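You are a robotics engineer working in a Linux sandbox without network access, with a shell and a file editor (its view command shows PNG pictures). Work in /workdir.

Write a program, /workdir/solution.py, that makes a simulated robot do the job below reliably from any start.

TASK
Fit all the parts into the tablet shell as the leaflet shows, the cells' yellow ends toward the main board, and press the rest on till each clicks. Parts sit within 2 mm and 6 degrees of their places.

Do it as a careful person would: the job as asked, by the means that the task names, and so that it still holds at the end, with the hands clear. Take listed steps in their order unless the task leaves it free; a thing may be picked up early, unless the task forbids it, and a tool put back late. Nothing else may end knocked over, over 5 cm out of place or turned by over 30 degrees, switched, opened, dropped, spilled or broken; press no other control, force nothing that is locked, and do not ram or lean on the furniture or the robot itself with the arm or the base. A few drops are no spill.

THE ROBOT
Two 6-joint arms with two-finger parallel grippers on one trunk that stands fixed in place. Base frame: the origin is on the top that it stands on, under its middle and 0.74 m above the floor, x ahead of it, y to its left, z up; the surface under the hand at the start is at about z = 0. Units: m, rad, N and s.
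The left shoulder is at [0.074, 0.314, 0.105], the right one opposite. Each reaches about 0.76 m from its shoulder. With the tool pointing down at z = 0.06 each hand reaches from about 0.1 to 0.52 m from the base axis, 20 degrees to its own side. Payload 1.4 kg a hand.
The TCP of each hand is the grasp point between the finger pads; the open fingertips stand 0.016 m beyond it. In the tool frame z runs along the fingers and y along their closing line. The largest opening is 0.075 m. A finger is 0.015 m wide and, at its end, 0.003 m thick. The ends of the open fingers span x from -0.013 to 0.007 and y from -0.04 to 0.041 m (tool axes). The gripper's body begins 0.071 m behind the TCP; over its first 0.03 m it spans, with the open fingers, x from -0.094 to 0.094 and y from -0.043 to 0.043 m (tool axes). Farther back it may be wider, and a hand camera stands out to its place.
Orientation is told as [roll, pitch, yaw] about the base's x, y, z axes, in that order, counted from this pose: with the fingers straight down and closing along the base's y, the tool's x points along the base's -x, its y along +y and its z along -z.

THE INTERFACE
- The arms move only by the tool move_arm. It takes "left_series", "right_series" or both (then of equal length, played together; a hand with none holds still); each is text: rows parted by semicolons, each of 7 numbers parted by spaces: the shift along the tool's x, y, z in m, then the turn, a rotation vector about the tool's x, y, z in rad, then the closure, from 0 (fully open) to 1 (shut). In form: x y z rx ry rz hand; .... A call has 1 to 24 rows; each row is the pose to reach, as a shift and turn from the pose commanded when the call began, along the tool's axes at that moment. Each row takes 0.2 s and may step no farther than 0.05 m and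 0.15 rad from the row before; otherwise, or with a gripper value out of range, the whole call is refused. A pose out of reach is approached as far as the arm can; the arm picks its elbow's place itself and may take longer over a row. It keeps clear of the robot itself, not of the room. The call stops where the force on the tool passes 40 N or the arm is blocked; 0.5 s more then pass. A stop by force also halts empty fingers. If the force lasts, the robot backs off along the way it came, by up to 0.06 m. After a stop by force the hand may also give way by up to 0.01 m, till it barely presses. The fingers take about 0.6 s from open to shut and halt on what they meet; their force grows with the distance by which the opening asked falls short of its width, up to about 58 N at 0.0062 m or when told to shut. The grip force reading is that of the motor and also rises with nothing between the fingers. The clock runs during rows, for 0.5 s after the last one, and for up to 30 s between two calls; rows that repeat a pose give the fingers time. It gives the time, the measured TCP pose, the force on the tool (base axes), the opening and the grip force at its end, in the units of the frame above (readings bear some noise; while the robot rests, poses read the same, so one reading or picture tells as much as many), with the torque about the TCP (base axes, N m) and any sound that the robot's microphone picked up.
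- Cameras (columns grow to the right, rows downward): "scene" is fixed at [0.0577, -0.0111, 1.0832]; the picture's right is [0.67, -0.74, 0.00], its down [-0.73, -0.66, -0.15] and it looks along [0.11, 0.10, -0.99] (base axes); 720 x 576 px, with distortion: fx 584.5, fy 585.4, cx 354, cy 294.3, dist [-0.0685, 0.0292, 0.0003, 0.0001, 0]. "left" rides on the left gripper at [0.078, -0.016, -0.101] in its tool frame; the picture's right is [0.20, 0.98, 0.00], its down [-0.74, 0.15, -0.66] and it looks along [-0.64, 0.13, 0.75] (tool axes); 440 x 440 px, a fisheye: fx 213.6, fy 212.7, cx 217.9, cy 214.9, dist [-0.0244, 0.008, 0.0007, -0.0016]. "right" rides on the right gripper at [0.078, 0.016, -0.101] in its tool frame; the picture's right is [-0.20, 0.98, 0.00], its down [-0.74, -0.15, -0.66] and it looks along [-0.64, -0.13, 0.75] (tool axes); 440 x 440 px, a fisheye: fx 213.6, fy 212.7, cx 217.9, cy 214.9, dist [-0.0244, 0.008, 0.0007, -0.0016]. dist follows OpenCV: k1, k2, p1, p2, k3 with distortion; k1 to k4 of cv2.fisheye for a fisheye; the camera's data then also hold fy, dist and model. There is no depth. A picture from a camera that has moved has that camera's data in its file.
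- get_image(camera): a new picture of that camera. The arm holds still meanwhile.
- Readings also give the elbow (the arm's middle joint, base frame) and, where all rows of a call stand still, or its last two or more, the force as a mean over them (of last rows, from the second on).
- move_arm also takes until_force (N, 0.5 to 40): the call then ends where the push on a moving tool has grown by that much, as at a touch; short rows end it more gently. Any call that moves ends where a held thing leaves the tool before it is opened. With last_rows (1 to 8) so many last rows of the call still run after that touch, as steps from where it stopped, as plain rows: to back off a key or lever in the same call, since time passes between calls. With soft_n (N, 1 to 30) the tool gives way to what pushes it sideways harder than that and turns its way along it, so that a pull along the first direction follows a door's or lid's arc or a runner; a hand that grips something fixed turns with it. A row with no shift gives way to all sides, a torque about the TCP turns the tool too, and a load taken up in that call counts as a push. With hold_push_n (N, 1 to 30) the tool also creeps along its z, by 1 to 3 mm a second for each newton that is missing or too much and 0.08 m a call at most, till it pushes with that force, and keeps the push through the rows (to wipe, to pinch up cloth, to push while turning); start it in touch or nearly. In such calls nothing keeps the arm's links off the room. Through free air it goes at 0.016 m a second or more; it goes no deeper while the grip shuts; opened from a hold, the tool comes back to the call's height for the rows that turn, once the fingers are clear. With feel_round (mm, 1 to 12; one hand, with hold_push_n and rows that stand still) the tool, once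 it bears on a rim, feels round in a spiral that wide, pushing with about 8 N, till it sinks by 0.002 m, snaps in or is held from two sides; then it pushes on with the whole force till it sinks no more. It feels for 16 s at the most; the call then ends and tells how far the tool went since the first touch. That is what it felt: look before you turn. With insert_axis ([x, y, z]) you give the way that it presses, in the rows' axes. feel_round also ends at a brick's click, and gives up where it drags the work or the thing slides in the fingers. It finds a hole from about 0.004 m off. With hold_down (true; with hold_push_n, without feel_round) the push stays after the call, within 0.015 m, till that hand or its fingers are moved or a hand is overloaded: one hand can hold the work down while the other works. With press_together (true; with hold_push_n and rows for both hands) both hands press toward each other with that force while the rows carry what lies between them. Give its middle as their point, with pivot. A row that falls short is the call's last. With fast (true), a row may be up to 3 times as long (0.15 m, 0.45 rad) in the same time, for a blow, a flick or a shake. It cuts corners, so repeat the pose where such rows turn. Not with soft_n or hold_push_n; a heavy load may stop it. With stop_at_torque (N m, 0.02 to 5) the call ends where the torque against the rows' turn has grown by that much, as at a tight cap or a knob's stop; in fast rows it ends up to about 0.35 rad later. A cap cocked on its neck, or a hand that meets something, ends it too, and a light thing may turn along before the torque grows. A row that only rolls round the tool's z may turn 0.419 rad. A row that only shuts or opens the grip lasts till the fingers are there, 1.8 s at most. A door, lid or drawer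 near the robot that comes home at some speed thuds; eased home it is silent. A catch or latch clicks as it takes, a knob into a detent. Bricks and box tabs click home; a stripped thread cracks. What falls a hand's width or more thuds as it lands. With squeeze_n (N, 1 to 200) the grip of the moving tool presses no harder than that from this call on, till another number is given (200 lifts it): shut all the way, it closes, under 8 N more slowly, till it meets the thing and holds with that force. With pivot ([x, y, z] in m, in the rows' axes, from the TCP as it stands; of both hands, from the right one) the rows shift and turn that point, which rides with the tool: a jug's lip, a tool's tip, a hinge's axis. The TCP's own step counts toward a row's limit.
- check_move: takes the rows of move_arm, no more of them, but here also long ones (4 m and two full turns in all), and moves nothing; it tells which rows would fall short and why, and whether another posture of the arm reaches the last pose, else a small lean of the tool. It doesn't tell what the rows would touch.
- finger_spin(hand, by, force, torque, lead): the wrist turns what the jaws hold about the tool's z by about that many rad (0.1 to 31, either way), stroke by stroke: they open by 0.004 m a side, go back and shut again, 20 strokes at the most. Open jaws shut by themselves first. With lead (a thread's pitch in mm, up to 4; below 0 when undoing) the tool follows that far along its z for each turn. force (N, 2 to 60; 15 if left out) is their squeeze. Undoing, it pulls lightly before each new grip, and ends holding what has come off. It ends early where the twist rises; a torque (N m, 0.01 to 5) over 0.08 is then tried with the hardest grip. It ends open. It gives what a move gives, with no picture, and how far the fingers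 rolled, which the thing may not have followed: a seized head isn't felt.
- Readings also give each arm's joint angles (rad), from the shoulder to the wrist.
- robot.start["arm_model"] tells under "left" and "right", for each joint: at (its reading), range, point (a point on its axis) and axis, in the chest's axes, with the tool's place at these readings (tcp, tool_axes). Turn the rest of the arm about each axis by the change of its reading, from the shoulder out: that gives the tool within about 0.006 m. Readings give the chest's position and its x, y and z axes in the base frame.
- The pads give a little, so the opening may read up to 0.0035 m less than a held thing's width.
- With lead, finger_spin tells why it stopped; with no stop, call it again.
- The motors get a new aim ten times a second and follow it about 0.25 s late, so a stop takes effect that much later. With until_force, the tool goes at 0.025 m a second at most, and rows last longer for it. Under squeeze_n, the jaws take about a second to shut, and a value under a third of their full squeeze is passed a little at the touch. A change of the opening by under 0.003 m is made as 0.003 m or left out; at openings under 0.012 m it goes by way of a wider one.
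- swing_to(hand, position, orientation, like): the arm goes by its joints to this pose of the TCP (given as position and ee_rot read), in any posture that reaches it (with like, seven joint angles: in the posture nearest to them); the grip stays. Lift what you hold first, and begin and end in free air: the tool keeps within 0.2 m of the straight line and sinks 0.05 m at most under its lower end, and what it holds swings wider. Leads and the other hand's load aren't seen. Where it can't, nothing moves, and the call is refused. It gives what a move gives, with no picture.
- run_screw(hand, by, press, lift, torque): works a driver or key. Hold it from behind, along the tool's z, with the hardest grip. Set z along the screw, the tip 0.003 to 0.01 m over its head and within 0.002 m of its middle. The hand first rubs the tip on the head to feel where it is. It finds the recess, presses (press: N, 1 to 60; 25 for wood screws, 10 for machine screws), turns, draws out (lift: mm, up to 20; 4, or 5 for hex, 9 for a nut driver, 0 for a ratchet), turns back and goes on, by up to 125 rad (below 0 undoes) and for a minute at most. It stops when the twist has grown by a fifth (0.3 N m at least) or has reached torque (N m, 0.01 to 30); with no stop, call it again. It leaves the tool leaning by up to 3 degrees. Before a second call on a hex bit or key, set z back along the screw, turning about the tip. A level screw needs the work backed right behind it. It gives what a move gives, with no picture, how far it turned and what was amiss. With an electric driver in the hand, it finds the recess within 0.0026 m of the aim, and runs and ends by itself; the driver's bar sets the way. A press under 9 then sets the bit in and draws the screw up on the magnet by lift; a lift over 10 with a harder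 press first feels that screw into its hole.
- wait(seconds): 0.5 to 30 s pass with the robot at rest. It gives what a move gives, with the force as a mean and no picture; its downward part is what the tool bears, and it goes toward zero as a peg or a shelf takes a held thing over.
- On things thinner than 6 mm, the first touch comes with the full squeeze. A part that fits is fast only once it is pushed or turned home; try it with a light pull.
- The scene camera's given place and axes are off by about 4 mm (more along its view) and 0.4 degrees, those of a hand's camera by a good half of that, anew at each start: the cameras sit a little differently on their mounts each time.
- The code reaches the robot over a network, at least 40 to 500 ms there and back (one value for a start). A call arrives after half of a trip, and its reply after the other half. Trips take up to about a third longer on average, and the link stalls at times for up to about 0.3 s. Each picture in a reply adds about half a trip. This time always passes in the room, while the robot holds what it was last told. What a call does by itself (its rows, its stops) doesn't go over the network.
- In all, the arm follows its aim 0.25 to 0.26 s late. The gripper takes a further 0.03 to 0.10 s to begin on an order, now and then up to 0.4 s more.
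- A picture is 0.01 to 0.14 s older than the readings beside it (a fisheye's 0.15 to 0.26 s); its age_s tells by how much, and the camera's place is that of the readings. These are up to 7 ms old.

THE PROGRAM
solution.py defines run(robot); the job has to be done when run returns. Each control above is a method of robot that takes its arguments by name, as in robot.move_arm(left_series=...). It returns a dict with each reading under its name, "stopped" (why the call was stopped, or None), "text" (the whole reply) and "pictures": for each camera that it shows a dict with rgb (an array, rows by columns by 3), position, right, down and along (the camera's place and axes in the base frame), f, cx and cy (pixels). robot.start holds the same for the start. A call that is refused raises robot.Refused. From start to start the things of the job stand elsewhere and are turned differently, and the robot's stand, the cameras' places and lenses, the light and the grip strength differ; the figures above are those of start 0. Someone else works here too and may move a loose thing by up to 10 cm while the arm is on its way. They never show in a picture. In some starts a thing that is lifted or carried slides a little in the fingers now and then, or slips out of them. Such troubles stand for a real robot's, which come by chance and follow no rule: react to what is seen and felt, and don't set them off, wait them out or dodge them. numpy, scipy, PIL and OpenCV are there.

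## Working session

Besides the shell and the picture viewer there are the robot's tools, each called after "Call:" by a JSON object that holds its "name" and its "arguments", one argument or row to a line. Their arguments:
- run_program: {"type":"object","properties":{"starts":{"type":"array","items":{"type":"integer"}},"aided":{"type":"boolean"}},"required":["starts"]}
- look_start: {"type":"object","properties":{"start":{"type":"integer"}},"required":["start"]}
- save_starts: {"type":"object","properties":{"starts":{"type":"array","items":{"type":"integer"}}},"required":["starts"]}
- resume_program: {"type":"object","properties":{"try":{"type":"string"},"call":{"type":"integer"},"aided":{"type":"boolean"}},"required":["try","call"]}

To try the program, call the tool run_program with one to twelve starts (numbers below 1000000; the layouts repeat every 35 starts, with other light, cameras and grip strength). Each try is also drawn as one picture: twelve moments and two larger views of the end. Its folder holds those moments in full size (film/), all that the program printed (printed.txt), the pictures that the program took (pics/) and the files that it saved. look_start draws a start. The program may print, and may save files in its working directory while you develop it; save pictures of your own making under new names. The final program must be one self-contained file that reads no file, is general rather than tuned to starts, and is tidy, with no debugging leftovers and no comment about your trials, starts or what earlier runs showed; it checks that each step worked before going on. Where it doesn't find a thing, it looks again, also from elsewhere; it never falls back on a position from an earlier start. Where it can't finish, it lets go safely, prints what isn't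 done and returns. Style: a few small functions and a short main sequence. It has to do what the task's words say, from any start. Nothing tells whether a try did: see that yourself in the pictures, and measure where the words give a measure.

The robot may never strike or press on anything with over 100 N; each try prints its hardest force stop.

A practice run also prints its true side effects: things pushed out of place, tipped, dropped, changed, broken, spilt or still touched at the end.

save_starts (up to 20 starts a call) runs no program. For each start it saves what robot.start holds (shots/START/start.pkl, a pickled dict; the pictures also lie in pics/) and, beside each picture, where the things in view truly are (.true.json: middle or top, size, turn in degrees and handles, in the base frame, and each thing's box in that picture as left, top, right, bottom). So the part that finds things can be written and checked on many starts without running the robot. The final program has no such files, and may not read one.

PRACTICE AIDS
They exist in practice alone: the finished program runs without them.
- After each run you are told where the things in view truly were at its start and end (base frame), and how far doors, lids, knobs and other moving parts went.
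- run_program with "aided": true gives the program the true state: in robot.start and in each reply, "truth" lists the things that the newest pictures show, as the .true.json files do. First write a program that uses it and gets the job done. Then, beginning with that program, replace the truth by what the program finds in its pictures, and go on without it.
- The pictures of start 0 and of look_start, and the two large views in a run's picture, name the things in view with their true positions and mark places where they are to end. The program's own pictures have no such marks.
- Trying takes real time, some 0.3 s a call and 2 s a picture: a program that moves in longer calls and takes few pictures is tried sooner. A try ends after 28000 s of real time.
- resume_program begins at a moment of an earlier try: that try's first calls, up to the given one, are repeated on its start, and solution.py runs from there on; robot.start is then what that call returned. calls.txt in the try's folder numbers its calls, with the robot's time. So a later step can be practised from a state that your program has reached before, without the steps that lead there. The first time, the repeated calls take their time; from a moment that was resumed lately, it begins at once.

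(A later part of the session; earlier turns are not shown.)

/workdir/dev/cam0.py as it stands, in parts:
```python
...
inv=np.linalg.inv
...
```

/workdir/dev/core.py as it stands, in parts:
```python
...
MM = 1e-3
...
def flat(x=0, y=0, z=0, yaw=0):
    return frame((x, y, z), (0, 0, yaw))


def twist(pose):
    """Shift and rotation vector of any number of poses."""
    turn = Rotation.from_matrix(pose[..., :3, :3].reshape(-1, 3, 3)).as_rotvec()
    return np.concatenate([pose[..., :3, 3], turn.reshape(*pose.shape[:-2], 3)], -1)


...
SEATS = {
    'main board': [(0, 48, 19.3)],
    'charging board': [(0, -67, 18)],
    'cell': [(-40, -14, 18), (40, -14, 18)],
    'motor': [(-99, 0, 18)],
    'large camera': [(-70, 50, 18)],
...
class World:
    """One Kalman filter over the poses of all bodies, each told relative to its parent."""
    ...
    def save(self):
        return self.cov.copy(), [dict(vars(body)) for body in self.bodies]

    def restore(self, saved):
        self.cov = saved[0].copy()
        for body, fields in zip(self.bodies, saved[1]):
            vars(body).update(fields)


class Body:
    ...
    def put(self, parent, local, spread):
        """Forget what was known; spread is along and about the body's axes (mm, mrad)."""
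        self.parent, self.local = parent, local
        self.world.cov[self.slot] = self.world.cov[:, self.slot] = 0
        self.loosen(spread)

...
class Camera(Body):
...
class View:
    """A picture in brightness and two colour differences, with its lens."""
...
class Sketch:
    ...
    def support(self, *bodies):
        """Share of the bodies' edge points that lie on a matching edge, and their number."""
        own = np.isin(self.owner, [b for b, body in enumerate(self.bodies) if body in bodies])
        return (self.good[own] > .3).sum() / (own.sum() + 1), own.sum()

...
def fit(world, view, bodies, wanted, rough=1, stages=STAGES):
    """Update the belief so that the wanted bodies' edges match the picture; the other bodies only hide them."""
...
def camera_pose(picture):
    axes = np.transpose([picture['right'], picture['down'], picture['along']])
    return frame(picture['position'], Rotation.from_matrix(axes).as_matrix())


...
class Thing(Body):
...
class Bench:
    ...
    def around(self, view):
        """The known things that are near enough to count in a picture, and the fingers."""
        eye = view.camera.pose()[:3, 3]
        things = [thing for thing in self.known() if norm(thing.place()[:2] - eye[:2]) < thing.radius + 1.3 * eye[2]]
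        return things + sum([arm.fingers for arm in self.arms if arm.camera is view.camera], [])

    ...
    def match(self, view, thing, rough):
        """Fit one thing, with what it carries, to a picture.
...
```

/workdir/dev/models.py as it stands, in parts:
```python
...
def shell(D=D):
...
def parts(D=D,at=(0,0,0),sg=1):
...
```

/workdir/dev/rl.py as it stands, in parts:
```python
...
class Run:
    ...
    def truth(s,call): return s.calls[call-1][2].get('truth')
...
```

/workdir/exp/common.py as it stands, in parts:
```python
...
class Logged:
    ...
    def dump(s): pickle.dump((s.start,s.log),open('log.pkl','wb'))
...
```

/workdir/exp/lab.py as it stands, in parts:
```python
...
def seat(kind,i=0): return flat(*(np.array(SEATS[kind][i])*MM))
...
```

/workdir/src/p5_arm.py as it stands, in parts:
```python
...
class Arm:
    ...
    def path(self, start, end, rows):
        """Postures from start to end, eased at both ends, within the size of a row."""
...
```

```bash
cd /workdir && cat src/p2_shapes.py src/p4b_search.py; cat src/p5_arm.py
```

```text
# ---------------------------------------------------------------- shapes (mm), as the leaflet shows them

ALU, PATCH, BLACK, DARK = (130, 130, 137, 35), (88, 88, 93, 12), (38, 38, 40, 10), (55, 54, 54, 12)
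WHITE, PAPER, STEEL, MESH = (180, 183, 183, 15), (205, 203, 195, 20), (150, 148, 145, 60), (115, 112, 112, 25)
GOLD, BLUE, GREEN, YELLOW = (190, 160, 70, 40), (35, 50, 100, 20), (35, 85, 55, 18), (205, 160, 45, 20)
FILM, COPPER, ORANGE, RUBBER = (190, 110, 40, 20), (170, 85, 40, 35), (215, 105, 40, 20), (45, 44, 43, 10)
RIM, VENT, CHIP = (190, 190, 190, 60), (110, 110, 110, 50), (28, 28, 29, 10)
BOTH = -1, 1

# In the leaflet's order: the places in the shell, whose x runs to the right and y toward the main board.
SEATS = {
    'main board': [(0, 48, 19.3)],
    'charging board': [(0, -67, 18)],
    'cell': [(-40, -14, 18), (40, -14, 18)],
    'motor': [(-99, 0, 18)],
    'large camera': [(-70, 50, 18)],
    'small camera': [(70, 50, 18)],
    'speaker': [(99 * s, 48 * t, 18) for s in BOTH for t in BOTH],
    'long can': [(-24, 54, 21.9)],
    'short can': [(22, 54, 21.9)],
    'long ribbon': [(0, -13.3, 22.9)],
    'short ribbon': [(-40, 25.4, 22.9), (40, 25.4, 22.9)],
    'spreader': [(-3, 54, 23.9)],
}

# The pedestals of the two trays, with the turn (degrees) of what lies on each.
STANDS = {
    'left tray': [('cell', -42, 75, 0), ('cell', 42, 75, 0), *[('speaker', x, -15, 0) for x in (-66, -22, 22, 66)],
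                  ('motor', -50, -85, 0), ('large camera', 0, -85, 0), ('small camera', 50, -85, 0)],
    'right tray': [('main board', -22, 92, 0), ('spreader', -25, 38, 0), ('long can', 5, -12, 0),
                   ('short can', -55, -12, 0), ('charging board', -48, -80.5, 180), ('short ribbon', 18, -80.5, 0),
                   ('short ribbon', 62, -80.5, 0), ('long ribbon', 66, 55, 0)],
}
STREWN = 'main board', 'cell'
SHINY = 'motor', 'large camera', 'small camera', 'long can', 'short can'
SYMMETRY = {'motor': 40, 'large camera': 4, 'small camera': 4, 'main board': 1, 'charging board': 1, 'cell': 1}


def socket(x, y, width, length, bottom, top):
    return [box(x, y, width, length, bottom, top, BLACK), box(x, y, 9.24, 2.08, top, top + .05, GOLD)]


def fence(x, width):
    return [box(x, 5.9, width, 16, 1.36, 2.79, STEEL), box(x, 5.9, width - 4.4, 11.6, 2.79, 2.84, CHIP)]


def lens(width, bottom, top):
    return box(0, 0, width, width, bottom, top, BLACK, BLACK, width / 2)


def plate(y, width, length, top):
    """Polished steel with a bright rim; its sides mirror the ground and don't show."""
    low, high = outline(width, length) + (0, y), outline(width - 1, length - 1) + (0, y)
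    return Solid(np.c_[low, [top - .8] * 4], np.c_[high, [top] * 4], STEEL, RIM, 't')


def can(width):
    return [plate(0, width, 16, 2), *[box(s * width / 4, 4 * t, 1.3, 1.3, 2, 2.02, VENT) for s in BOTH for t in BOTH]]


def ribbon(length):
    return [box(0, 0, 10, length - 13, .3, .7, FILM), *[plate(s * (length - 8) / 2, 12, 8, 2) for s in BOTH]]


SHAPES = {
    'main board': [box(0, 0, 104, 32, 0, 1.36, GREEN), *fence(-24, 30), *fence(22, 22),
                   *[solid for x in (-40, 0, 40) for solid in socket(x, -11.58, 11.77, 5.49, 1.36, 3.78)]],
    'charging board': [box(0, 0, 44, 16, 0, 1.84, BLUE), box(0, -4.5, 8.98, 6.79, 1.84, 4.79, STEEL),
                       *[box(17.93 * s, 0, 6.22, 11.2, 1.84, 4.42, DARK) for s in BOTH],
                       *socket(0, 3.97, 11.78, 5.1, 1.84, 5)],
    'cell': [box(0, 0, 55, 66, 0, 4.87, STEEL, STEEL, edges='b'), box(0, -4.05, 53.97, 56.3, 4.87, 4.92, DARK, DARK),
             box(0, 28.16, 53.54, 8.48, 4.87, 4.97, YELLOW, YELLOW), box(0, -19.48, 53.97, 8.26, 4.87, 4.97, PAPER, PAPER)],
    'motor': [box(0, 0, 12, 12, 0, 4.55, GOLD, radius=6), box(0, 0, 4.99, 4.99, 4.55, 4.85, BLACK, radius=2.495)],
    'large camera': [box(0, 0, 15, 15, 0, 6.08, STEEL, STEEL, edges='t'), lens(11.21, 6.08, 7.59)],
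    'small camera': [box(0, 0, 11, 11, 0, 5.04, STEEL, STEEL, edges='t'), lens(7.82, 5.04, 6.66)],
    'speaker': [box(0, 0, 20, 34, 0, 5.52, DARK, BLACK), box(0, 0, 14.4, 20.5, 5.52, 5.57, MESH)],
    'long can': can(30),
    'short can': can(22),
    'long ribbon': ribbon(108),
    'short ribbon': ribbon(30),
    'spreader': [box(0, 0, 80, 18, 0, 1.1, COPPER)],
}

# Where a part can be gripped: x, y, quarter turns of the hand, width, top of the gripped sides, lowest fingertip.
HANDLES = {
    'main board': [(x, -11.6, quarter, width, 3.8, 1.4) for x in (0, -40, 40) for quarter, width in enumerate((5.5, 11.8))]
                  + [(x, 0, 0, 32, 1.3, -9) for x in (0, -21, 21)],
    'charging board': [(0, 4, 1, 11.8, 5, 1.9)] + [(x, 0, 0, 16, 1.5, -9) for x in (0, -9, 9)],
    'cell': [handle for s in (0, -12, 12) for handle in ((s, 0, 0, 66, 4.8, -9), (0, s, 1, 55, 4.8, -9))],
    'motor': [(0, 0, quarter, 12, 4, 0) for quarter in (0, 1)],
    'large camera': [(0, 0, quarter, 15, 5, 0) for quarter in (0, 1)],
    'small camera': [(0, 0, quarter, 11, 4.5, 0) for quarter in (0, 1)],
    'speaker': [(0, 0, 0, 34, 5.5, -9), (0, 0, 1, 20, 5.5, -9)],
    'long can': [(0, 0, 0, 16, 1.7, -9), (0, 0, 1, 30, 1.7, -9)],
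    'short can': [(0, 0, 0, 16, 1.7, -9), (0, 0, 1, 22, 1.7, -9)],
    'long ribbon': [(0, y, 1, 10, .7, -9) for y in (0, -22, 22)] + [(0, 50 * s, 1, 12, 2, -9) for s in BOTH],
    'short ribbon': [(0, 0, 1, 10, .7, -9), (0, 0, 0, 30, 2, -9), (0, -11, 1, 12, 2, -9), (0, 11, 1, 12, 2, -9)],
    'spreader': [(x, 0, 0, 18, 1, -9) for x in (0, -16, 16, -31, 31)],
}


def extent(name):
    return np.concatenate([solid.corners for solid in SHAPES[name]]).max(0)[:2] / MM


def guides(name, x, y):
    """The mark on the shell's floor under a part, and the angles at its corners."""
    half = extent(name).round(1)
    (a, b), (along, across), top = half + .35, np.minimum(7, .6 * half), 21.1 if name == 'main board' else 20
    solids = [box(x, y, *(2 * half - 2), 18, 18.05, PATCH)]
    for s, t in itertools.product(BOTH, BOTH):
        solids += [box(x + s * (a + .75 - along / 2), y + t * (b + .75), along + 1.5, 1.5, 18, top, BLACK, BLACK, edges='t'),
                   box(x + s * (a + .75), y + t * (b - across / 2), 1.5, across, 18, top, BLACK, BLACK, edges='t')]
    return solids


def shell_shape():
    solids = [box(0, 0, 275, 139, 0, 10, DARK, edges='t'), box(0, 0, 244, 164, 16, 18, ALU, radius=10, edges='')]
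    for s in BOTH:
        solids += [box(120.75 * s, 0, 2.5, 144, 16, 21.6, ALU, edges='t'), box(0, 80.75 * s, 224, 2.5, 16, 21.6, ALU, edges='t')]
        solids += [box(128 * s, 45 * t, 12, 30, 10, 20, ORANGE, edges='t') for t in BOTH]
    solids += [box(x, 48, 8, 28, 18, 19.3, ALU) for x in (-44, 0, 44)]
    return solids + [solid for name in SEATS for x, y, z in SEATS[name] if z < 20 for solid in guides(name, x, y)]


def tray_shape(stands):
    return [box(0, 0, 170, 236, 0, 5.21, WHITE, radius=6.36, edges='t'),
            *[box(x, y, *(2 * extent(name).round(1) - 6), 5.21, 12, WHITE) for name, x, y, _ in stands]]


def finger_shape(side):
    cuts = [(-5.3, 5.35, .3, 2.75, -.8), (-16.7, 5.45, .2, 5.05, -13.9), (-30.1, 5.7, 1.1, 7.5, -28.2), (-42.4, 5.9, 4.2, 28.5, -78.8)]
    rings = [np.c_[outline(x1 - x0, y1 - y0) + ((x0 + x1) / 2, side * (y0 + y1) / 2), [z] * 4] for x0, x1, y0, y1, z in cuts]
    shape = [Solid(low, high, RUBBER, RUBBER, edges) for high, low, edges in zip(rings, rings[1:], ('tv', 'v', 'v'))]
    for solid in shape:
        solid.face[:] = 0
    shape[-1].edges[:, 0] = shape[-1].edges.mean(1)
    return shape


SHAPES.update({name: tray_shape(stands) for name, stands in STANDS.items()}, shell=shell_shape())


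# ---------------------------------------------------------------- searching a picture

def top_view(view, centre, reach, pitch, height):
    """The picture laid onto a level square, and where it shows anything."""
    ticks = (np.arange(4 * round(reach / pitch)) - .5) * pitch / 2 - reach
    grid = np.stack(np.broadcast_arrays(centre[0] + ticks, centre[1] + ticks[:, None], height), -1)
    points = apply(inv(view.camera.pose()), grid)
    shown = view.sample(view.free, points, cv2.INTER_NEAREST) * (unit(points)[..., 2] > .3)
    image = cv2.resize(view.sample(view.ycc, points), None, None, .5, .5, cv2.INTER_AREA)
    return image, cv2.erode(shown, np.ones((7, 7)))[::2, ::2].astype(np.float32)


def stencil(solids, yaw, pitch):
    """Colours of the solids from above, their weights, and the edges' directions."""
    half = int(max(norm(solid.corners[:, :2], axis=1).max() for solid in solids) / pitch) + 3
    image = np.zeros((6 * half + 3, 6 * half + 3, 5), np.float32)
    faces = np.zeros(image.shape[:2], np.uint8)
    solids = sorted(solids, key=lambda solid: solid.offsets[0])
    for k, solid in enumerate(solids):
        ring = apply(flat(yaw=yaw), solid.corners[len(solid.corners) // 2:])[:, :2] * 3 / pitch + 3 * half + 1
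        cv2.fillConvexPoly(faces, np.round(ring * 16).astype(np.int32), k + 1, cv2.LINE_8, 4)
    paints = np.array([(0, 0, 0, 0, 0)] + [(*solid.paint[0], 1) for solid in solids], np.float32)
    image = paints[faces]
    colour, spread, cover = [cv2.resize(image[..., c], None, None, 1 / 3, 1 / 3, cv2.INTER_AREA) for c in (slice(3), 3, 4)]
    colour, spread = colour / np.maximum(cover, .1)[..., None], spread / np.maximum(cover, .1)
    unrest = (cv2.dilate(colour, None) - cv2.erode(colour, None)).max(2)
    weight = (cover > .99) / (spread ** 2 + (unrest / 4) ** 2 + 150)
    return colour, weight / weight.sum(), directions(np.dstack([colour * cover[..., None], 60 * cover]))


def search(view, solids, centre, reach, pitch, height, yaws=(0, 2 * np.pi), most=20):
    """The likeliest level poses of a shape within reach of a place, by its edges and colours."""
    top = max(solid.offsets[0] for solid in solids)
    size = max(norm(solid.corners[:, :2], axis=1).max() for solid in solids)
    reach = round((reach + size) / pitch) * pitch
    image, shown = top_view(view, centre, reach, pitch, height + top)
    scale, shape = np.float32([1, 2, 2]), [fft.next_fast_len(len(image), True)] * 2
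    spectrum = lambda layers: fft.rfft2(np.moveaxis(layers, 2, 0).astype(np.float32), shape)
    layers = np.dstack([directions(image), image * scale, ((image * scale) ** 2).sum(2), shown]) * shown[..., None]
    layers, best, angle = spectrum(layers), np.full(shape, -9.), np.zeros(shape)
    for yaw in np.arange(*yaws, min(.2, 1.6 * pitch / size)):
        colour, weight, lines = stencil(solids, yaw, pitch)
        colour, half = colour * scale, len(weight) // 2
        own = spectrum(np.dstack([lines / norm(lines, axis=2).sum(), colour * weight[..., None], weight,
                                  (colour ** 2).sum(2) * weight])).conj()
        both = own * layers
        sums = [both[:2].sum(0), both[2:5].sum(0), both[5], both[6], own[5] * layers[6]]
        edges, cross, seen, drawn, share = np.roll(fft.irfft2(np.array(sums), shape), (half, half), (1, 2))
        light = np.clip(cross / np.maximum(drawn, 1), .6, 1.5)
        cost = np.maximum(0, seen / light ** 2 - 2 * cross / light + drawn) / np.maximum(share, .01)
        score = edges - cost / (cost + 1500) - (share < .5)
        angle[score > best], best = yaw, np.maximum(score, best)
    peaks = np.argwhere((best == cv2.dilate(best, np.ones((7, 7)))) & (best > -.6))
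    peaks = sorted(map(tuple, peaks), key=lambda peak: -best[peak])[:most]
    return [(best[v, u], flat(centre[0] + u * pitch - reach, centre[1] + v * pitch - reach, height, angle[v, u]))
            for v, u in peaks]


# ---------------------------------------------------------------- arms

DOWN = np.diag([-1., 1, -1, 1])
TIP = flat(0, 0, .017)
OPEN = .075
JOINTS = [0, 1, 3, 4, 5, 6]
SLOP = np.array([2.5, 2.5, 2.5, 12, 12, 12])
CRUISE = .06
SQUEEZE = 18
MARGIN = .07
UPRIGHT = np.array([0, -.15, 1.1, .7, np.pi / 2, 0])
STRETCH = np.array([0, -.5, 1, -.5, 0, 0])
LEEWAY = (.006, 0, 0), (0, .006, 0), (-.006, 0, 0), (0, -.006, 0), (0, 0, .025)


def camera_pose(picture):
    axes = np.transpose([picture['right'], picture['down'], picture['along']])
    return frame(picture['position'], Rotation.from_matrix(axes).as_matrix())


class Linkage(Body):
    """The tool where the joint readings put it once their unknown offsets are added."""

    def __init__(self, world, model, chest):
        super().__init__(world, None, np.eye(4), [60] * 6)
        axes, points = unit(np.array(model['axis'])[JOINTS]), np.array(model['point'])[JOINTS] + chest
        self.rest, self.limits = np.array(model['at'])[JOINTS], np.array(model['range'])[JOINTS].T
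        self.limits[0, 2] = max(self.limits[0, 2], .25)
        self.tcp = frame(np.add(model['tcp'], chest), Rotation.from_matrix(np.transpose(model['tool_axes'])).as_matrix()) @ TIP
        self.screws = np.zeros((6, 4, 4))
        self.screws[:, :3, :3] = np.cross(np.eye(3), axes[:, None])
        self.screws[:, :3, 3] = np.cross(points, axes)
        self.base, self.sense = points[0], np.sign(axes[0, 2])
        self.points = np.c_[points, np.ones(6)] @ inv(self.tcp).T
        self.angles, self.offsets = self.rest, np.zeros(6)

    def nudge(self, step):
        self.offsets = self.offsets + step
        self.local, self.basis = self.forward(self.angles + self.offsets)

    def forward(self, angles):
        """Tool poses and Jacobians (tool axes) for any number of postures."""
        turn = (angles - self.rest)[..., None, None]
        links = np.eye(4) + np.sin(turn) * self.screws + (1 - np.cos(turn)) * (self.screws @ self.screws)
        pose, columns = np.broadcast_to(self.tcp, links.shape[:-3] + (4, 4)), []
        for k in reversed(range(6)):
            columns.insert(0, (inv(pose) @ self.screws[k] @ pose)[..., [0, 1, 2, 2, 0, 1], [3, 3, 3, 1, 2, 0]])
            pose = links[..., k, :, :] @ pose
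        return pose, np.stack(columns, -1)

    def joint(self, angles, k):
        """Where a joint is."""
        return self.forward(np.where(np.arange(6) < k, angles + self.offsets, self.rest))[0] @ self.points[k]

    def inverse(self, goals, angles=None):
        """Joint readings that bring the fingertips to any number of poses, and what they miss them by.

        Where a joint meets its limit, the orientation gives way and not the position."""
        if angles is None:
            wrist = (goals @ [-.044, 0, -.187, 1])[..., :3] - self.base
            swing = np.arctan2(wrist[..., 1], wrist[..., 0])
            roll = (swing - np.arctan2(-goals[..., 0, 1], goals[..., 1, 1]) + np.pi) % (2 * np.pi) - np.pi
            angles = np.stack(np.broadcast_arrays(self.sense * swing, .4, 1.6, 1.1, np.pi / 2, self.sense * roll), -1)
        low, high, weight = self.limits[0] + MARGIN, self.limits[1] - MARGIN, np.repeat([1, .03], 3)
        for _ in range(25):
            angles = np.clip(angles, low, high)
            pose, jacobian = self.forward(angles + self.offsets)
            miss, free = twist(inv(pose) @ goals), True
            for _ in range(2):
                back = np.swapaxes(jacobian * weight[:, None] * free, -1, -2)
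                normal = back @ np.swapaxes(back, -1, -2) + 1e-6 * np.eye(6)
                step = np.linalg.solve(normal, back @ (miss * weight)[..., None])[..., 0]
                free = np.where(step > 0, angles < high, angles > low)[..., None, :]
            if abs(step).max() < 1e-5:
                break
            angles = angles + step / np.maximum(1, abs(step).max(-1, keepdims=True) / .4)
        return np.clip(angles, low, high), miss


class Arm:
    def __init__(self, robot, world, side, sounds):
        self.robot, self.world, self.side, self.sounds = robot, world, side, sounds
        start = robot.start
        self.links = Linkage(world, start['arm_model'][side], np.array(start['chest position']))
        self.tool = Body(world, self.links, np.eye(4), SLOP)
        self.fingers = [Body(world, self.tool, np.eye(4), [0] * 6, finger_shape(s)) for s in (-1, 1)]
        self.barred, self.parked, self.leant = [], False, False
        self.read(start)
        self.aim, self.opening = self.links.angles, self.width
        self.lag = np.array([[-3, -12, -5, -3, -4, -4.5], [3, 10, 6, 3, 4, 4.5]]) * MM
        self.camera = Camera(world, self.tool, inv(self.reading) @ camera_pose(start['pictures'][side]), [2.5] * 3 + [5] * 3)

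    def read(self, reply):
        """Take over a reply's readings; the farther the arm went, the less is known of its play."""
        links, value = self.links, lambda name: np.array(reply[f'{self.side}_{name}'])
        self.reading = frame(value('position'), Rotation.from_euler('xyz', value('ee_rot')).as_matrix()) @ DOWN @ TIP
        before, angles = links.angles, value('joint angles')[JOINTS]
        pose, jacobian = links.forward(angles)
        links.angles = angles + np.linalg.lstsq(jacobian, twist(inv(pose) @ self.reading), .01)[0] / 2
        links.nudge(0)
        keep, cov = min(.95, np.exp(-norm(links.angles - before))), self.world.cov
        cov[self.tool.slot] *= keep
        cov[:, self.tool.slot] *= keep
        self.tool.local = untwist(keep * twist(self.tool.local))
        self.tool.loosen(np.sqrt(1 - keep ** 2) * SLOP)
        self.width, self.force = float(value('grip_width')), value('contact_force')
        for finger, side in zip(self.fingers, (-1, 1)):
            finger.put(self.tool, flat(y=side * self.width / 2), [0, .2, 0, 0, 0, 0])
        for line in re.findall('heard: (.*)', reply['text']):
            self.sounds += re.findall('snap|pop', line)

    def posture(self, goals):
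        """Joint readings at which the tool truly has these poses."""
        return self.links.inverse(goals @ inv(self.tool.local))[0]

    def series(self, steps):
        closure = np.clip(1 - self.opening / OPEN, 0, 1)
        return {self.side + '_series': ';'.join(' '.join(f'{value:.6f}' for value in (*step, closure)) for step in steps)}

    def steps(self, postures):
        """The rows that lead from the present aim through these postures."""
        steps = twist(TIP @ inv(self.links.forward(self.aim)[0]) @ self.links.forward(np.array(postures))[0] @ inv(TIP))
        for before, turn in zip(steps[:, 3:], steps[1:, 3:]):
            if norm(turn - before) > np.pi:
                turn -= 2 * np.pi * unit(turn)
        return steps

    def send(self, steps, **options):
        """Play rows, each a shift and turn of the TCP; false if the call was stopped or fell short."""
        try:
            reply = self.robot.move_arm(**self.series(steps), **options)
        except self.robot.Refused:
            note('   ! refused [refused')  # dev
            return False
        self.read(reply)
        self.leant = bool(re.search('leant on|on something outside', reply['text']))
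        return not (reply['stopped'] or self.leant or 'out of reach' in reply['text'])

    def play(self, postures):
        for k in range(0, len(postures), 24):
            steps, self.aim = self.steps(postures[k:k + 24]), postures[k:k + 24][-1]
            if not self.send(steps):
                self.sync()
                return False
        return True

    def path(self, start, end, rows):
        """Postures from start to end, eased at both ends, within the size of a row."""
        while True:
            share = np.linspace(0, 1, rows + 1)[:, None]
            postures = start + (end - start) * (share - .5 * np.sin(2 * np.pi * share) / (2 * np.pi))
            poses = self.links.forward(postures)[0] @ inv(TIP)
            steps = twist(inv(poses[:-1]) @ poses[1:])
            sizes = np.c_[norm(steps[:, :3], axis=1) / .048, norm(steps[:, 3:], axis=1) / .145, abs(np.diff(postures, axis=0)) / .16]
            excess = sizes.max()
            if excess <= 1:
                return list(postures[1:])
            rows = max(rows + 1, int(rows * excess))

    def late(self):
        """True if a joint is farther from its aim than friction and the play of a stretched elbow explain."""
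        behind = self.links.angles - self.aim
        return abs(behind - STRETCH * np.clip(behind[2], -.15, .15) * (self.links.angles[2] < 1)).max() > .035

    def drive(self, targets, rows=1):
        """Move through these postures; the last aim lies beyond its own by what friction holds back."""
        travel = targets[-1] - ([self.links.angles] + targets)[-2]
        way, joints = np.sign(travel) * (abs(travel) > .001), np.arange(6)
        side = (way > 0).astype(int)
        lead = np.where(way == 0, self.lag.mean(0), self.lag[side, joints])
        postures, start = [self.aim], self.links.angles
        for target in targets[:-1] + [targets[-1] + lead]:
            postures += self.path(postures[-1], target, rows)
        done, slip = self.play(postures[1:]), 0
        if done and self.links.angles[2] < .55:
            # Nearly straight, the elbow takes its own place: the aim is then where it went.
            slip = STRETCH * np.clip(self.links.angles[2] - targets[-1][2], -.15, .15)
            self.aim = self.aim + slip
        if done and self.late():
            note('   late', self.links.angles - self.aim)  # dev
            done = self.play([self.aim] * 3) and not self.late()
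            if not done:
                self.sync()
        if self.leant:
            self.barred.append(targets[-1])
            self.play(self.path(self.aim, start, 2))
        if done and self.tool.pose()[2, 3] > .002:
            left = targets[-1] + slip - self.links.angles
            gain = np.where(left * way > .8 * abs(travel), .8, .4)
            self.lag[side, joints] += gain * np.clip(left, -.006, .006) * (way != 0)
            self.lag = np.clip(self.lag, -.025, .025)
        return done

    def go(self, goal, rows=2):
        return self.drive([self.posture(goal)], rows)

    def route(self, goal):
        """Postures that rise, cross the table without swinging wide, and come down to a pose."""
        start, base = self.tool.pose(), self.links.base[:2]
        if norm(twist(inv(start) @ goal) / [.03, .03, .1, .5, .5, .5]) < 1:
            return [self.posture(goal)]
        ends = np.array([raised(pose, max(0, CRUISE - pose[2, 3])) for pose in (start, goal)])
        first, last = self.posture(ends)
        share = np.linspace(0, 1, 2 + int(abs(last - first)[[0, 1]].max() / .35))[:, None]
        postures = first + (last - first) * share
        poses = self.links.forward(postures + self.links.offsets)[0]
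        chord = poses[0, :3, 3] + (poses[-1, :3, 3] - poses[0, :3, 3]) * share
        out = poses[:, :2, 3] - base
        radius = np.minimum(norm(out, axis=1), np.maximum(.2, norm(chord[:, :2] - base, axis=1)))
        radius[1:-1] = np.maximum(radius[1:-1], .17)
        poses[:, :3, 3] = np.c_[base + unit(out) * radius[:, None], chord[:, 2]]
        return [*self.links.inverse(poses, postures)[0]] + [self.posture(goal)] * int(goal[2, 3] < CRUISE)

    def travel(self, goal):
        return self.drive(self.route(goal))

    def admits(self, goal):
        """Ask the robot whether it would bring the tool to a pose and a little around it; what it won't is avoided from then on."""
        postures = [self.aim] + self.route(goal)
        postures = np.concatenate([np.linspace(a, b, 2 + int(abs(b - a).max() / .5))[1:] for a, b in zip(postures, postures[1:])])[-19:]
        around = self.posture(np.array([flat(*shift) @ goal for shift in LEEWAY]))
        text = self.robot.check_move(**self.series(self.steps([*postures, *around])))['text']
        if any(int(row) >= len(postures) for row in re.findall(r'(\d+) \(row', text)):
            self.barred.append(self.links.inverse(goal)[0])
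            return False
        return True

    def grip(self, opening, squeeze=SQUEEZE):
        self.opening = opening
        return self.send(np.zeros((2, 6)), squeeze_n=squeeze)

    def push(self, force, by=(0, 0, 0), rows=8):
        """Press straight down with the fingertips, and shift them meanwhile."""
        axes, shares = self.tool.pose()[:3, :3], np.minimum(1, np.arange(1, rows + 1) / (rows - 3))
        return self.send(np.outer(shares, [*by @ axes, 0, 0, 0]), hold_push_n=force, insert_axis=(-axes[2]).tolist())

    def shift(self, by, shares):
        """Move the aim by these shares of a shift, wherever it lies."""
        return self.send(np.outer(shares, [*by @ self.tool.pose()[:3, :3], 0, 0, 0]))

    def ease(self):
        """Take the pressure off and come clear, away from the arm's base if the way up is blocked."""
        height, aside = self.reading[2, 3], np.zeros(2)
        for _ in range(8):
            if not self.shift((*aside, .015), (1, 2, 3)):
                aside += .002 * unit(self.reading[:2, 3] - self.links.base[:2])
            if self.reading[2, 3] > height + .012:
                break
        self.sync()

    def rise(self, height, rows=2):
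        if not self.go(raised(self.tool.pose(), height), rows):
            self.ease()

    def sync(self):
        """Command an absolute pose, so that the commanded pose is known again."""
        self.aim = self.links.angles
        pose = self.links.forward(self.aim)[0] @ inv(TIP) @ DOWN
        with contextlib.suppress(self.robot.Refused):
            self.read(self.robot.swing_to(hand=self.side, position=pose[:3, 3].tolist(),
                                          orientation=Rotation.from_matrix(pose[:3, :3]).as_euler('xyz').tolist()))

    def park(self, parked):
        """Stand the arm upright, out of the other's way, or bring it down again."""
        folded = flat(*self.links.base[:2], .14) @ flat(.2) @ DOWN
        if parked and not self.parked:
            self.parked = self.travel(folded)
            if self.parked:
                self.drive([UPRIGHT])
        elif self.parked and not parked:
            self.parked = False
            self.drive([self.posture(folded)])

    def rest(self):
        self.read(self.robot.wait(seconds=.5))

    def view(self):
        time.sleep(.2)
        return View(self.robot.get_image(camera=self.side)['pictures'][self.side], self.camera)
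```

```bash
cd /workdir && cat exp/main.py; cat build.py; ls dev | tr '\n' ' '; ls runs | tail -60 | tr '\n' ' '; df -h /workdir | tail -1
```

```text
import pickle,traceback,os
np.set_printoptions(precision=2,suppress=True,linewidth=220)
class Logged:
    def __init__(s,robot): s.robot=robot; s.start=robot.start; s.Refused=robot.Refused; s.calls=[]; s.t=0; s.fits=[]; s.out=open('log.txt','w',buffering=1)
    def __getattr__(s,name):
        def call(**k):
            if len(s.calls)>2500: raise RuntimeError('call cap')
            try: r=getattr(s.robot,name)(**k)
            except s.Refused as e: s.calls.append((name,k,str(e))); raise
            s.t=r.get('t',s.t); s.calls.append((name,k,{a:b for a,b in r.items() if a!='pictures'}))
            for p in r.get('pictures',{}).values(): p['call']=len(s.calls)
            x=[l for l in r['text'].split('\n') if l and not l.startswith(('left_','right_','chest','t:','taken')) and 'joints allow' not in l and 'went since' not in l and l!='heard: snap' and not l.startswith(('every row','stops so far','head pan','hardest press'))]
            if x: note('   !',name,str(x)[:300])
            return r
        return call
def note(*a): print('%4d %4d'%(len(LOG.calls),LOG.t),*a,file=LOG.out)
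def record(what,view,sk,name,*a):
    if sk is None: return
    LOG.fits.append((what,{k:v for k,v in view.picture.items() if k!='rgb'},view.camera.gain,view.camera.pose(),name,a,[(getattr(b,'name','finger'),b.slot.start,b.pose(),getattr(b.parent,'name',None if b.parent is None else 'tool'),b.local) for b in sk.bodies]))
    LOG.last=LOG.__dict__.get('last',[]); print('            .',what,str(name).replace(' ','_'),*['%.2f'%x if abs(x)<1.01 else '%.0f'%x for x in a],file=LOG.out)
job=run
def run(robot):
    global LOG; LOG=Logged(robot)
    try: job(LOG)
    except Exception: note(traceback.format_exc())
    finally: note('END cpu',time.process_time()); pickle.dump((LOG.calls,LOG.fits),open('log.pkl','wb'))
import sys,glob,re,ast
core=''.join(open(f).read() for f in sorted(glob.glob('/workdir/src/p*.py')))
open('/workdir/dev/core.py','w').write(core)
if sys.argv[1:]==['final']:
    final=''.join(l for l in core.splitlines(True) if not l.rstrip().endswith('# dev'))
    ast.parse(final); assert not re.search(r'\b(note|record)\(',final)
    open('/workdir/solution.py','w').write(final)
elif len(sys.argv)>1:
    open('/workdir/solution.py','w').write(core+'\n\n'+''.join(open(f).read() for f in sys.argv[1:]))
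D.pkl allcams.pkl cal.py cal2.py calib.py cam0.py core.py dv.py found.pkl fr2.pkl fric.pkl kin0.py layouts.py models.py moves.pkl ov.py p2_param.py rl.py setd.py shellcams.pkl snaps.py t1.py t10.py t100.py t101.py t102.py t103.py t104.py t105.py t106.py t11.py t110.py t111.py t112.py t113.py t114.py t115.py t116.py t117.py t118.py t119.py t12.py t120.py t121.py t122.py t123.py t124.py t125.py t126.py t127.py t128.py t129.py t13.py t130.py t131.py t132.py t133.py t14.py t15.py t16.py t16b.py t17.py t18.py t19.py t2.py t20.py t21.py t22.py t23.py t24.py t25.py t26.py t27.py t28.py t29.py t3.py t30.py t31.py t32.py t4.py t40.py t41.py t42.py t43.py t44.py t5.py t50.py t51.py t52.py t53.py t6.py t60.py t61.py t62.py t63.py t64.py t65.py t66.py t66b.py t67.py t68.py t69.py t7.py t70.py t71.py t72.py t73.py t74.py t8.py t80.py t81.py t82.py t83.py t84.py t85.py t86.py t9.py t90.py t91.py t92.py t93.py t94.py t95.py t96.py t97.py t98.py vis.py 045_start331 045_start332 046_start333 046_start334 046_start335 046_start336 046_start337 046_start338 047_start333 047_start338 048_start339 048_start340 048_start341 048_start342 048_start343 048_start373 049_start344 049_start345 049_start346 049_start347 049_start348 049_start349 049_start351 049_start352 050_start354 050_start355 051_start356 051_start357 051_start358 051_start359 052_start360 052_start362 052_start363 052_start364 052_start365 052_start366 052_start367 052_start368 053_start369 053_start370 053_start371 053_start372 053_start374 053_start375 053_start376 053_start377 054_start378 054_start379 054_start380 054_start382 055_start400 055_start401 056_start402 056_start403 056_start404 056_start405 056_start406 056_start407 056_start408 056_start409 /dev/vda        252G  9.7G   72G  12% /
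```

```bash
cd /workdir/dev && ls -t | head -20 | tr '\n' ' '; cat rl.py; for f in t128.py t129.py t130.py; do echo "--- $f"; cat $f; done | head -150; cat ../runs/056_start409/pics/353_left.json
```

```text
t121.py t120.py core.py t133.py t132.py t131.py rl.py t130.py t129.py t128.py t127.py t126.py t125.py t124.py t123.py t122.py moves.pkl t119.py t118.py t117.py from dv import *
import core,glob,json
core.note=print; core.record=lambda *a:0
class Run:
    def __init__(s,run,start):
        s.dir=glob.glob(f'/workdir/runs/{run:03d}_start{start}')[0]; s.calls,s.fits=pickle.load(open(s.dir+'/log.pkl','rb'))
        s.by={}
        for f in s.fits: s.by[f[1].get('call',0)]=f
    def rgb(s,call):
        if not hasattr(s,'files'): s.files=dict(zip([i+1 for i,c in enumerate(s.calls) if c[0]=='get_image'],sorted(glob.glob(s.dir+'/pics/*.png'),key=lambda f:int(f.split('/')[-1].split('_')[0]))[3:]))
        return cv2.imread(s.files[call])[...,::-1].copy()
    def truth(s,call): return s.calls[call-1][2].get('truth')
    def case(s,call,shapes=None,f=None):
        """world with camera fixed and each body free at its logged pose"""
        what,pic,gain,cam,name,a,bodies=f or s.by[call]; w=World(); C=Camera(w,None,cam,[0]*6); C.gain=gain; B=[]; k=-1
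        for n,slot,pose,parent,local in bodies:
            b=Body(w,None,pose,[0]*6,finger_shape(k) if n=='finger' else (shapes or SHAPES)[n]); b.name=b.kind=n; b.was=parent; b.corners=np.concatenate([s.corners for s in b.solids]); b.id=slot; B.append(b)
            if n=='finger': k=1
        return w,View({**pic,'rgb':s.rgb(call)},C),B,name
def wire(v,B,wanted,k=4,pad=14,bright=1,draw=True,size=None):
    sk=Sketch(v,B); sk.trace(wanted); sk.compare(2,.25); sk.pull(np.zeros(len(sk.points)),.5)
    uv=v.project(np.concatenate([apply(inv(v.camera.pose())@b.pose(),np.concatenate([s.corners for s in b.solids])) for b in wanted]))
    lo=np.maximum(0,uv.min(0)-pad).astype(int); hi=np.minimum(np.array(v.free.shape[::-1]),uv.max(0)+pad).astype(int)
    if size: k=max(1,int(size/max(hi-lo)))
    return overlay(sk if draw else None,k,(*lo,*hi),v,bright)
--- t128.py
"""edge bareness and ground colours at seats: part present (first look after a drop that ended in DONE) / absent (not yet placed)"""
import sys,re,os
from rl import *
def ground_like(sk,body):
    view=sk.view; corners,ticks=body.corners,np.linspace(.05,.95,20)
    grid=corners.min(0)+np.ptp(corners,axis=0)*[(x,y,.8) for x in ticks for y in ticks]
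    rays=unit(apply(inv(view.camera.pose())@body.pose(),grid))[:,None]+CROSS/view.focal
    face=sk.cast(rays,3)[0]; inside=view.sample(view.free,rays,cv2.INTER_NEAREST).all(1)
    fing=[k for k,b in enumerate(sk.bodies) if b.name=='finger']
    shown=inside&~np.isin(sk.body_of[face],fing).any(1)
    if shown.sum()<200: return None
    seen,face=view.sample(view.ycc,rays)[shown,2],face[shown]
    paint,blend=sk.paints[face].mean(1),sk.paints[face].std(1)
    light=np.clip(seen[:,:1]/paint[:,:1],.4,1.5)
    hue=norm(seen[:,1:]-light*paint[:,1:3],axis=1)-norm(blend[:,1:3],axis=1)
    alike=hue<10+.4*light[:,0]*norm(paint[:,1:3],axis=1)
    alike&=abs(seen[:,0]-paint[:,0])<10+1.8*paint[:,3]+.3*paint[:,0]+blend[:,0]
    alike|=seen[:,0]>GLARE
    count=np.bincount(face[:,2])
    worst=min((np.bincount(face[:,2],alike)/np.maximum(count,1))[count>=16],default=1)
    big=face[:,2]==count.argmax()
    return alike.mean(),worst,np.median(seen[big,0])
out=[]
for d in sorted(glob.glob('/workdir/runs/0[45]*_start*')):
    run,start=map(int,re.findall(r'(\d+)_start(\d+)',d)[0])
    if run in (40,41,42,43,47,50,51) or not os.path.exists(d+'/log.pkl') or not os.path.exists(d+'/pics'): continue
    if run%2!=int(sys.argv[1]): continue
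    R=Run(run,start); L=[l.split() for l in open(d+'/log.txt') if not l.lstrip().startswith('.')]
    name=None; drops=[]
    for l in L:
        if len(l)>2 and l[2]=='PART': name=' '.join(l[3:-1])
        if len(l)>3 and l[2]=='drop' and l[3]!='False': drops.append((int(l[0]),name))
    for call,name in drops:
        fs=[f for f in R.fits if call<f[1].get('call',0)<=call+4 and f[0]=='match']
        if not fs: continue
        f=fs[0]; c=f[1]['call']
        try: w,v,B,name=R.case(c,f=f)
        except Exception as e: continue
        b=min([b for b in B if b.name==name],key=lambda b:norm(b.pose()[:2,3]*1e3-f[5][-2:]))
        sh=[x for x in B if x.name=='shell']
        if not sh or abs(apply(inv(sh[0].pose()),b.pose()[:3,3]))[1]>.08: continue
        todo=[('P',name,b,[x for x in B if x is not b])]
        order=list(SEATS); 
        for n in order[order.index(name)+1:]:
            if n=='spreader' and name not in('short can','long ribbon','short ribbon'): continue
            if 'can' in n and name=='main board' and 0: continue
            for s in SEATS[n][:2]:
                g=Body(w,None,sh[0].pose()@flat(*np.array(s)*MM),[0]*6,SHAPES[n]); g.name=n
                if norm(g.pose()[:2,3]-b.pose()[:2,3])<.07 and (order.index(n)-order.index(name)<4) and not('ribbon' in n and order.index(name)<3): todo.append(('A',n,g,B))
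        sks={}
        for kind,n,g,others in todo:
            g.corners=np.concatenate([s.corners for s in g.solids])
            if kind not in sks:
                sk=Sketch(v,others); sk.trace(others); sk.compare(2,.25); sk.pull(np.zeros(len(sk.points)),.5); sks[kind]=sk
            sk=sks[kind]; gl=ground_like(sk,g)
            if gl: out.append((run,start,c,kind,n,float(sk.bareness(g)),*map(float,gl),float(f[5][0]*f[5][2]) if kind=='P' else -1))
pickle.dump(out,open(f'/tmp/bare{sys.argv[1]}.pkl','wb'))
--- t129.py
import pickle,numpy as np
o=pickle.load(open('/tmp/bare0.pkl','rb'))+pickle.load(open('/tmp/bare1.pkl','rb'))
np.set_printoptions(precision=2,suppress=True,linewidth=200)
for n in dict.fromkeys(x[4] for x in o):
    for k in 'PA':
        a=np.array([x[5:] for x in o if x[4]==n and x[3]==k])
        if len(a): print('%-14s %s %3d'%(n,k,len(a)),'edge',np.percentile(a[:,0],[0,5,50,95,100]),'alike',np.percentile(a[:,1],[0,5,50,95,100]),'worst',np.percentile(a[:,2],[0,5,50,95,100]),'Y',np.percentile(a[:,3],[0,50,100]).round(),'own',np.percentile(a[:,4],[0,5,50]) if k=='P' else '')
--- t130.py
"""brightness of the chips inside the fences in views of the main board"""
import sys,re,os
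from rl import *
out=[]
for d in sorted(glob.glob('/workdir/runs/0[45]*_start*')):
    run,start=map(int,re.findall(r'(\d+)_start(\d+)',d)[0])
    if run in (40,41,42,43,47) or not os.path.exists(d+'/log.pkl') or not os.path.exists(d+'/pics'): continue
    if run%2!=int(sys.argv[1]): continue
    R=Run(run,start); seen=set()
    for f in R.fits:
        c=f[1].get('call',0)
        if f[0]!='match' or f[4]!='main board' or f[5][0]<.6 or c in seen or not c or len(seen)>12: continue
        seen.add(c); w,v,B,name=R.case(c,f=f); b=[b for b in B if b.name==name][0]
        sk=Sketch(v,B); ys=[]
        for x in (-24,22):
            g=np.array([(x+i,5.9+j,2.84) for i in np.linspace(-6,6,5) for j in np.linspace(-3,3,3)])*MM
            rays=unit(apply(inv(v.camera.pose())@b.pose(),g))[:,None]+CROSS/v.focal
            ok=(sk.body_of[sk.cast(rays,3)[0]]==B.index(b)).all(1)&v.sample(v.free,rays,cv2.INTER_NEAREST).all(1)
            if ok.sum()>7: out.append((start,c,v.picture['model'][:3],round(float(np.median(v.sample(v.ycc,rays)[ok,2,0])))))
y=np.array([x[3] for x in out]); print(len(y),np.percentile(y,[0,50,90,95,99,100])); print(sorted(out,key=lambda x:-x[3])[:14])
{"position": [0.2921, 0.0043, 0.1738], "right": [-0.2641, 0.9626, 0.0599], "down": [0.7115, 0.1526, 0.6859], "along": [0.6512, 0.2237, -0.7252], "f": 213.6, "cx": 217.9, "cy": 214.9, "fy": 212.7, "dist": [-0.0244, 0.008, 0.0007, -0.0016], "model": "fisheye", "age_s": 0.22}
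```

```bash
cd /workdir/dev && cat > fb.py <<'E'
"""a bench without a robot, for the pictures of final-build tries"""
from dv import *
import core,glob,json
core.note=lambda *a:0; core.record=lambda *a:0
def load(d,n):
    f=glob.glob(f'{d}/pics/{n:03d}_*.png')[0]; p=json.load(open(f[:-4]+'.json')); p['rgb']=cv2.imread(f)[...,::-1].copy(); return p
def bench_for(d,n,shell_xy,before):
    b=object.__new__(Bench); b.world=World(); b.arms=[]; b.trays=[]; b.parts=[]
    b.shell=Thing(b.world,'shell'); b.shell.put(None,flat(*shell_xy,0,-np.pi/2),[0]*6); b.shell.found=True
    for name in list(SEATS)[:list(SEATS).index(before)+1]:
        for s in SEATS[name]:
            t=Thing(b.world,name); t.seat=flat(*np.array(s)*MM); t.put(b.shell,t.seat,[.3,.3,.2,3,3,8]); t.found=True; b.parts.append(t)
    p=load(d,n); cam=Camera(b.world,None,camera_pose(p),[8,8,8,60,60,60])
    first=glob.glob(f'{d}/pics/000_'+glob.glob(f'{d}/pics/{n:03d}_*.png')[0].split('_')[-1])[0]
    View({**p,'rgb':cv2.imread(first)[...,::-1].copy()},cam)
    return b,View(p,cam)
E
cat > t140.py <<'E'
from fb import *
d='/workdir/runs/056_start409'
tiles=[]
for n in (337,341,353,358,360,362,369):
    b,v=bench_for(d,n,(.315,.09),'small camera'); part=b.parts[-1]
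    best=None; s0=b.world.save()
    for k in range(6):
        b.world.restore(s0)
        things=[t for t in b.around(v) if t is not part]
        sk=fit(b.world,v,things,things,3); sup=sk.support(*things)
        if best is None or sup[0]>best[0][0]: best=sup,b.world.save()
    b.world.restore(best[1]); print(n,'shell',best[0])
    s=b.world.save()
    for h in (0,15,30,45,60,75):
        b.world.restore(s); part.put(b.shell,part.seat@flat(0,0,.0018*(n<365),np.radians(h)),[3,3,1.5,60,60,100])
        sc=b.match(v,part,2); o=twist(inv(part.seat)@part.local)
        print('   ',h,'score %.2f pts %d'%sc[:2],(o[:3]*1e3).round(1),np.degrees(o[3:]).round())
E
python3 t140.py
```

```text
337 shell (np.float64(0.906183368869936), np.int64(937))
    0 score 0.54 pts 34 [0.9 0.4 2.1] [-0.  0.  3.]
    15 score 0.56 pts 34 [0.9 0.3 2.1] [ 0.  1. 13.]
    30 score 0.47 pts 34 [1.4 0.4 1.9] [-0. -0. 27.]
    45 score 0.43 pts 35 [1.2 0.5 2.1] [ 1. -0. 43.]
    60 score 0.44 pts 36 [1.3 0.3 2.2] [-1.  0. 61.]
    75 score 0.54 pts 34 [1.2 0.4 2.4] [-2. -1. 76.]
341 shell (np.float64(0.9055319148936171), np.int64(1174))
    0 score 0.68 pts 34 [1.4 0.2 1.7] [-1. -0.  0.]
    15 score 0.68 pts 34 [1.7 0.4 1.6] [-1. -1. 14.]
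    30 score 0.60 pts 34 [1.6 0.2 1.7] [-1. -0. 32.]
    45 score 0.51 pts 34 [1.4 0.2 1.7] [-1.  0. 41.]
    60 score 0.50 pts 33 [1.5 0.3 1.7] [-1.  0. 62.]
    75 score 0.62 pts 34 [1.6 0.3 1.7] [-1. -0. 76.]
353 shell (np.float64(0.9069965870307167), np.int64(1171))
    0 score 0.56 pts 33 [-0.3  0.1  1.3] [-3. -0. -3.]
    15 score 0.62 pts 33 [-0.   0.1  1.5] [-1. -0. 20.]
    30 score 0.64 pts 32 [-0.   0.2  1.7] [-1. -0. 35.]
    45 score 0.75 pts 32 [-0.   0.1  1.5] [-2.  0. 44.]
    60 score 0.70 pts 32 [-0.2 -0.1  1.6] [-2.  1. 57.]
    75 score 0.61 pts 32 [-0.2  0.2  1.1] [-2.  1. 70.]
358 shell (np.float64(0.9138090824837812), np.int64(1078))
    0 score 0.55 pts 34 [-0.2  0.1  1.1] [-3. -1. -4.]
    15 score 0.66 pts 34 [ 0.2 -0.   1.4] [-2. -1. 20.]
    30 score 0.69 pts 34 [0.1 0.1 1.6] [-1. -1. 37.]
    45 score 0.77 pts 34 [-0.1  0.   1.5] [-1.  1. 43.]
    60 score 0.64 pts 34 [-0.2 -0.   1.5] [-2.  2. 51.]
    75 score 0.56 pts 34 [-0.1  0.2  1.2] [-2.  1. 70.]
360 shell (np.float64(0.9045323047251688), np.int64(1036))
    0 score 0.55 pts 34 [-0.2  0.1  1.6] [-2.  1. -7.]
    15 score 0.56 pts 35 [0.  0.1 1.8] [ 1.  0. 16.]
    30 score 0.60 pts 34 [ 0.2 -0.   1.7] [-1. -1. 36.]
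    45 score 0.75 pts 36 [-0.1  0.   1.7] [-0.  1. 43.]
    60 score 0.49 pts 36 [-0.2 -0.3  1.7] [-2.  2. 52.]
    75 score 0.49 pts 34 [-0.1  0.1  1.5] [-2.  1. 75.]
362 shell (np.float64(0.9178605539637058), np.int64(1046))
    0 score 0.23 pts 35 [-0.4  0.1  1.9] [ 1.  0. -0.]
    15 score 0.43 pts 35 [ 0.2 -0.4  2.3] [-0. -0. 16.]
    30 score 0.40 pts 36 [ 0.1 -0.2  2.4] [ 1. -0. 33.]
    45 score 0.43 pts 36 [ 0.1 -0.2  2.2] [ 1. -0. 40.]
    60 score 0.30 pts 36 [-0.2  0.   1.8] [ 0.  1. 56.]
    75 score 0.33 pts 36 [-0.3  0.3  1.8] [ 1.  0. 74.]
369 shell (np.float64(0.923671497584541), np.int64(1034))
    0 score 0.61 pts 32 [-0.3 -0.  -0.4] [-2.  0. -4.]
    15 score 0.69 pts 32 [ 0.1  0.1 -0.4] [-1. -2. 23.]
    30 score 0.75 pts 32 [-0.1  0.1 -0.4] [-1.  0. 35.]
    45 score 0.78 pts 32 [-0.   0.  -0.3] [-1.  0. 44.]
    60 score 0.75 pts 32 [-0.1 -0.  -0.2] [-1.  1. 54.]
    75 score 0.58 pts 32 [-0.4  0.1 -0.4] [-2.  3. 70.]
```

```bash
cd /workdir/dev && cat > t141.py <<'E'
"""collect views of the two cameras lying free near their seats (dev logs + 409)"""
import sys,re,os
from rl import *
out=[]
for d in sorted(glob.glob('/workdir/runs/0[45]*_start*')):
    run,start=map(int,re.findall(r'(\d+)_start(\d+)',d)[0])
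    if not os.path.exists(d+'/log.pkl') or not os.path.exists(d+'/pics'): continue
    R=Run(run,start); last={}
    for f in R.fits:
        c=f[1].get('call',0)
        if f[0]=='match' and 'camera' in f[4] and c: last.setdefault(c,f)
    for c,f in last.items():
        body=[b for b in f[6] if b[0]==f[4]]; sh=[b for b in f[6] if b[0]=='shell']
        if not body or not sh or body[0][3] in('tool','left tray'): continue
        tr=[t for t in (R.truth(c) or []) if t.get('name')==f[4]]
        if not tr: continue
        out.append((run,start,c,f[4],f,tr[0]))
    print(run,start,len(out),flush=True)
pickle.dump(out,open('/tmp/cams.pkl','wb')); print(out[0][5])
E
python3 t141.py | tail -3
```

```text
54 379 594
54 380 677
{'name': 'large camera', 'centre': [0.365, 0.16, 0.022], 'size': [0.015, 0.015, 0.006], 'yaw': -90.0, 'tilt': 0, 'foot_top_z': [0.019, 0.025]}
```

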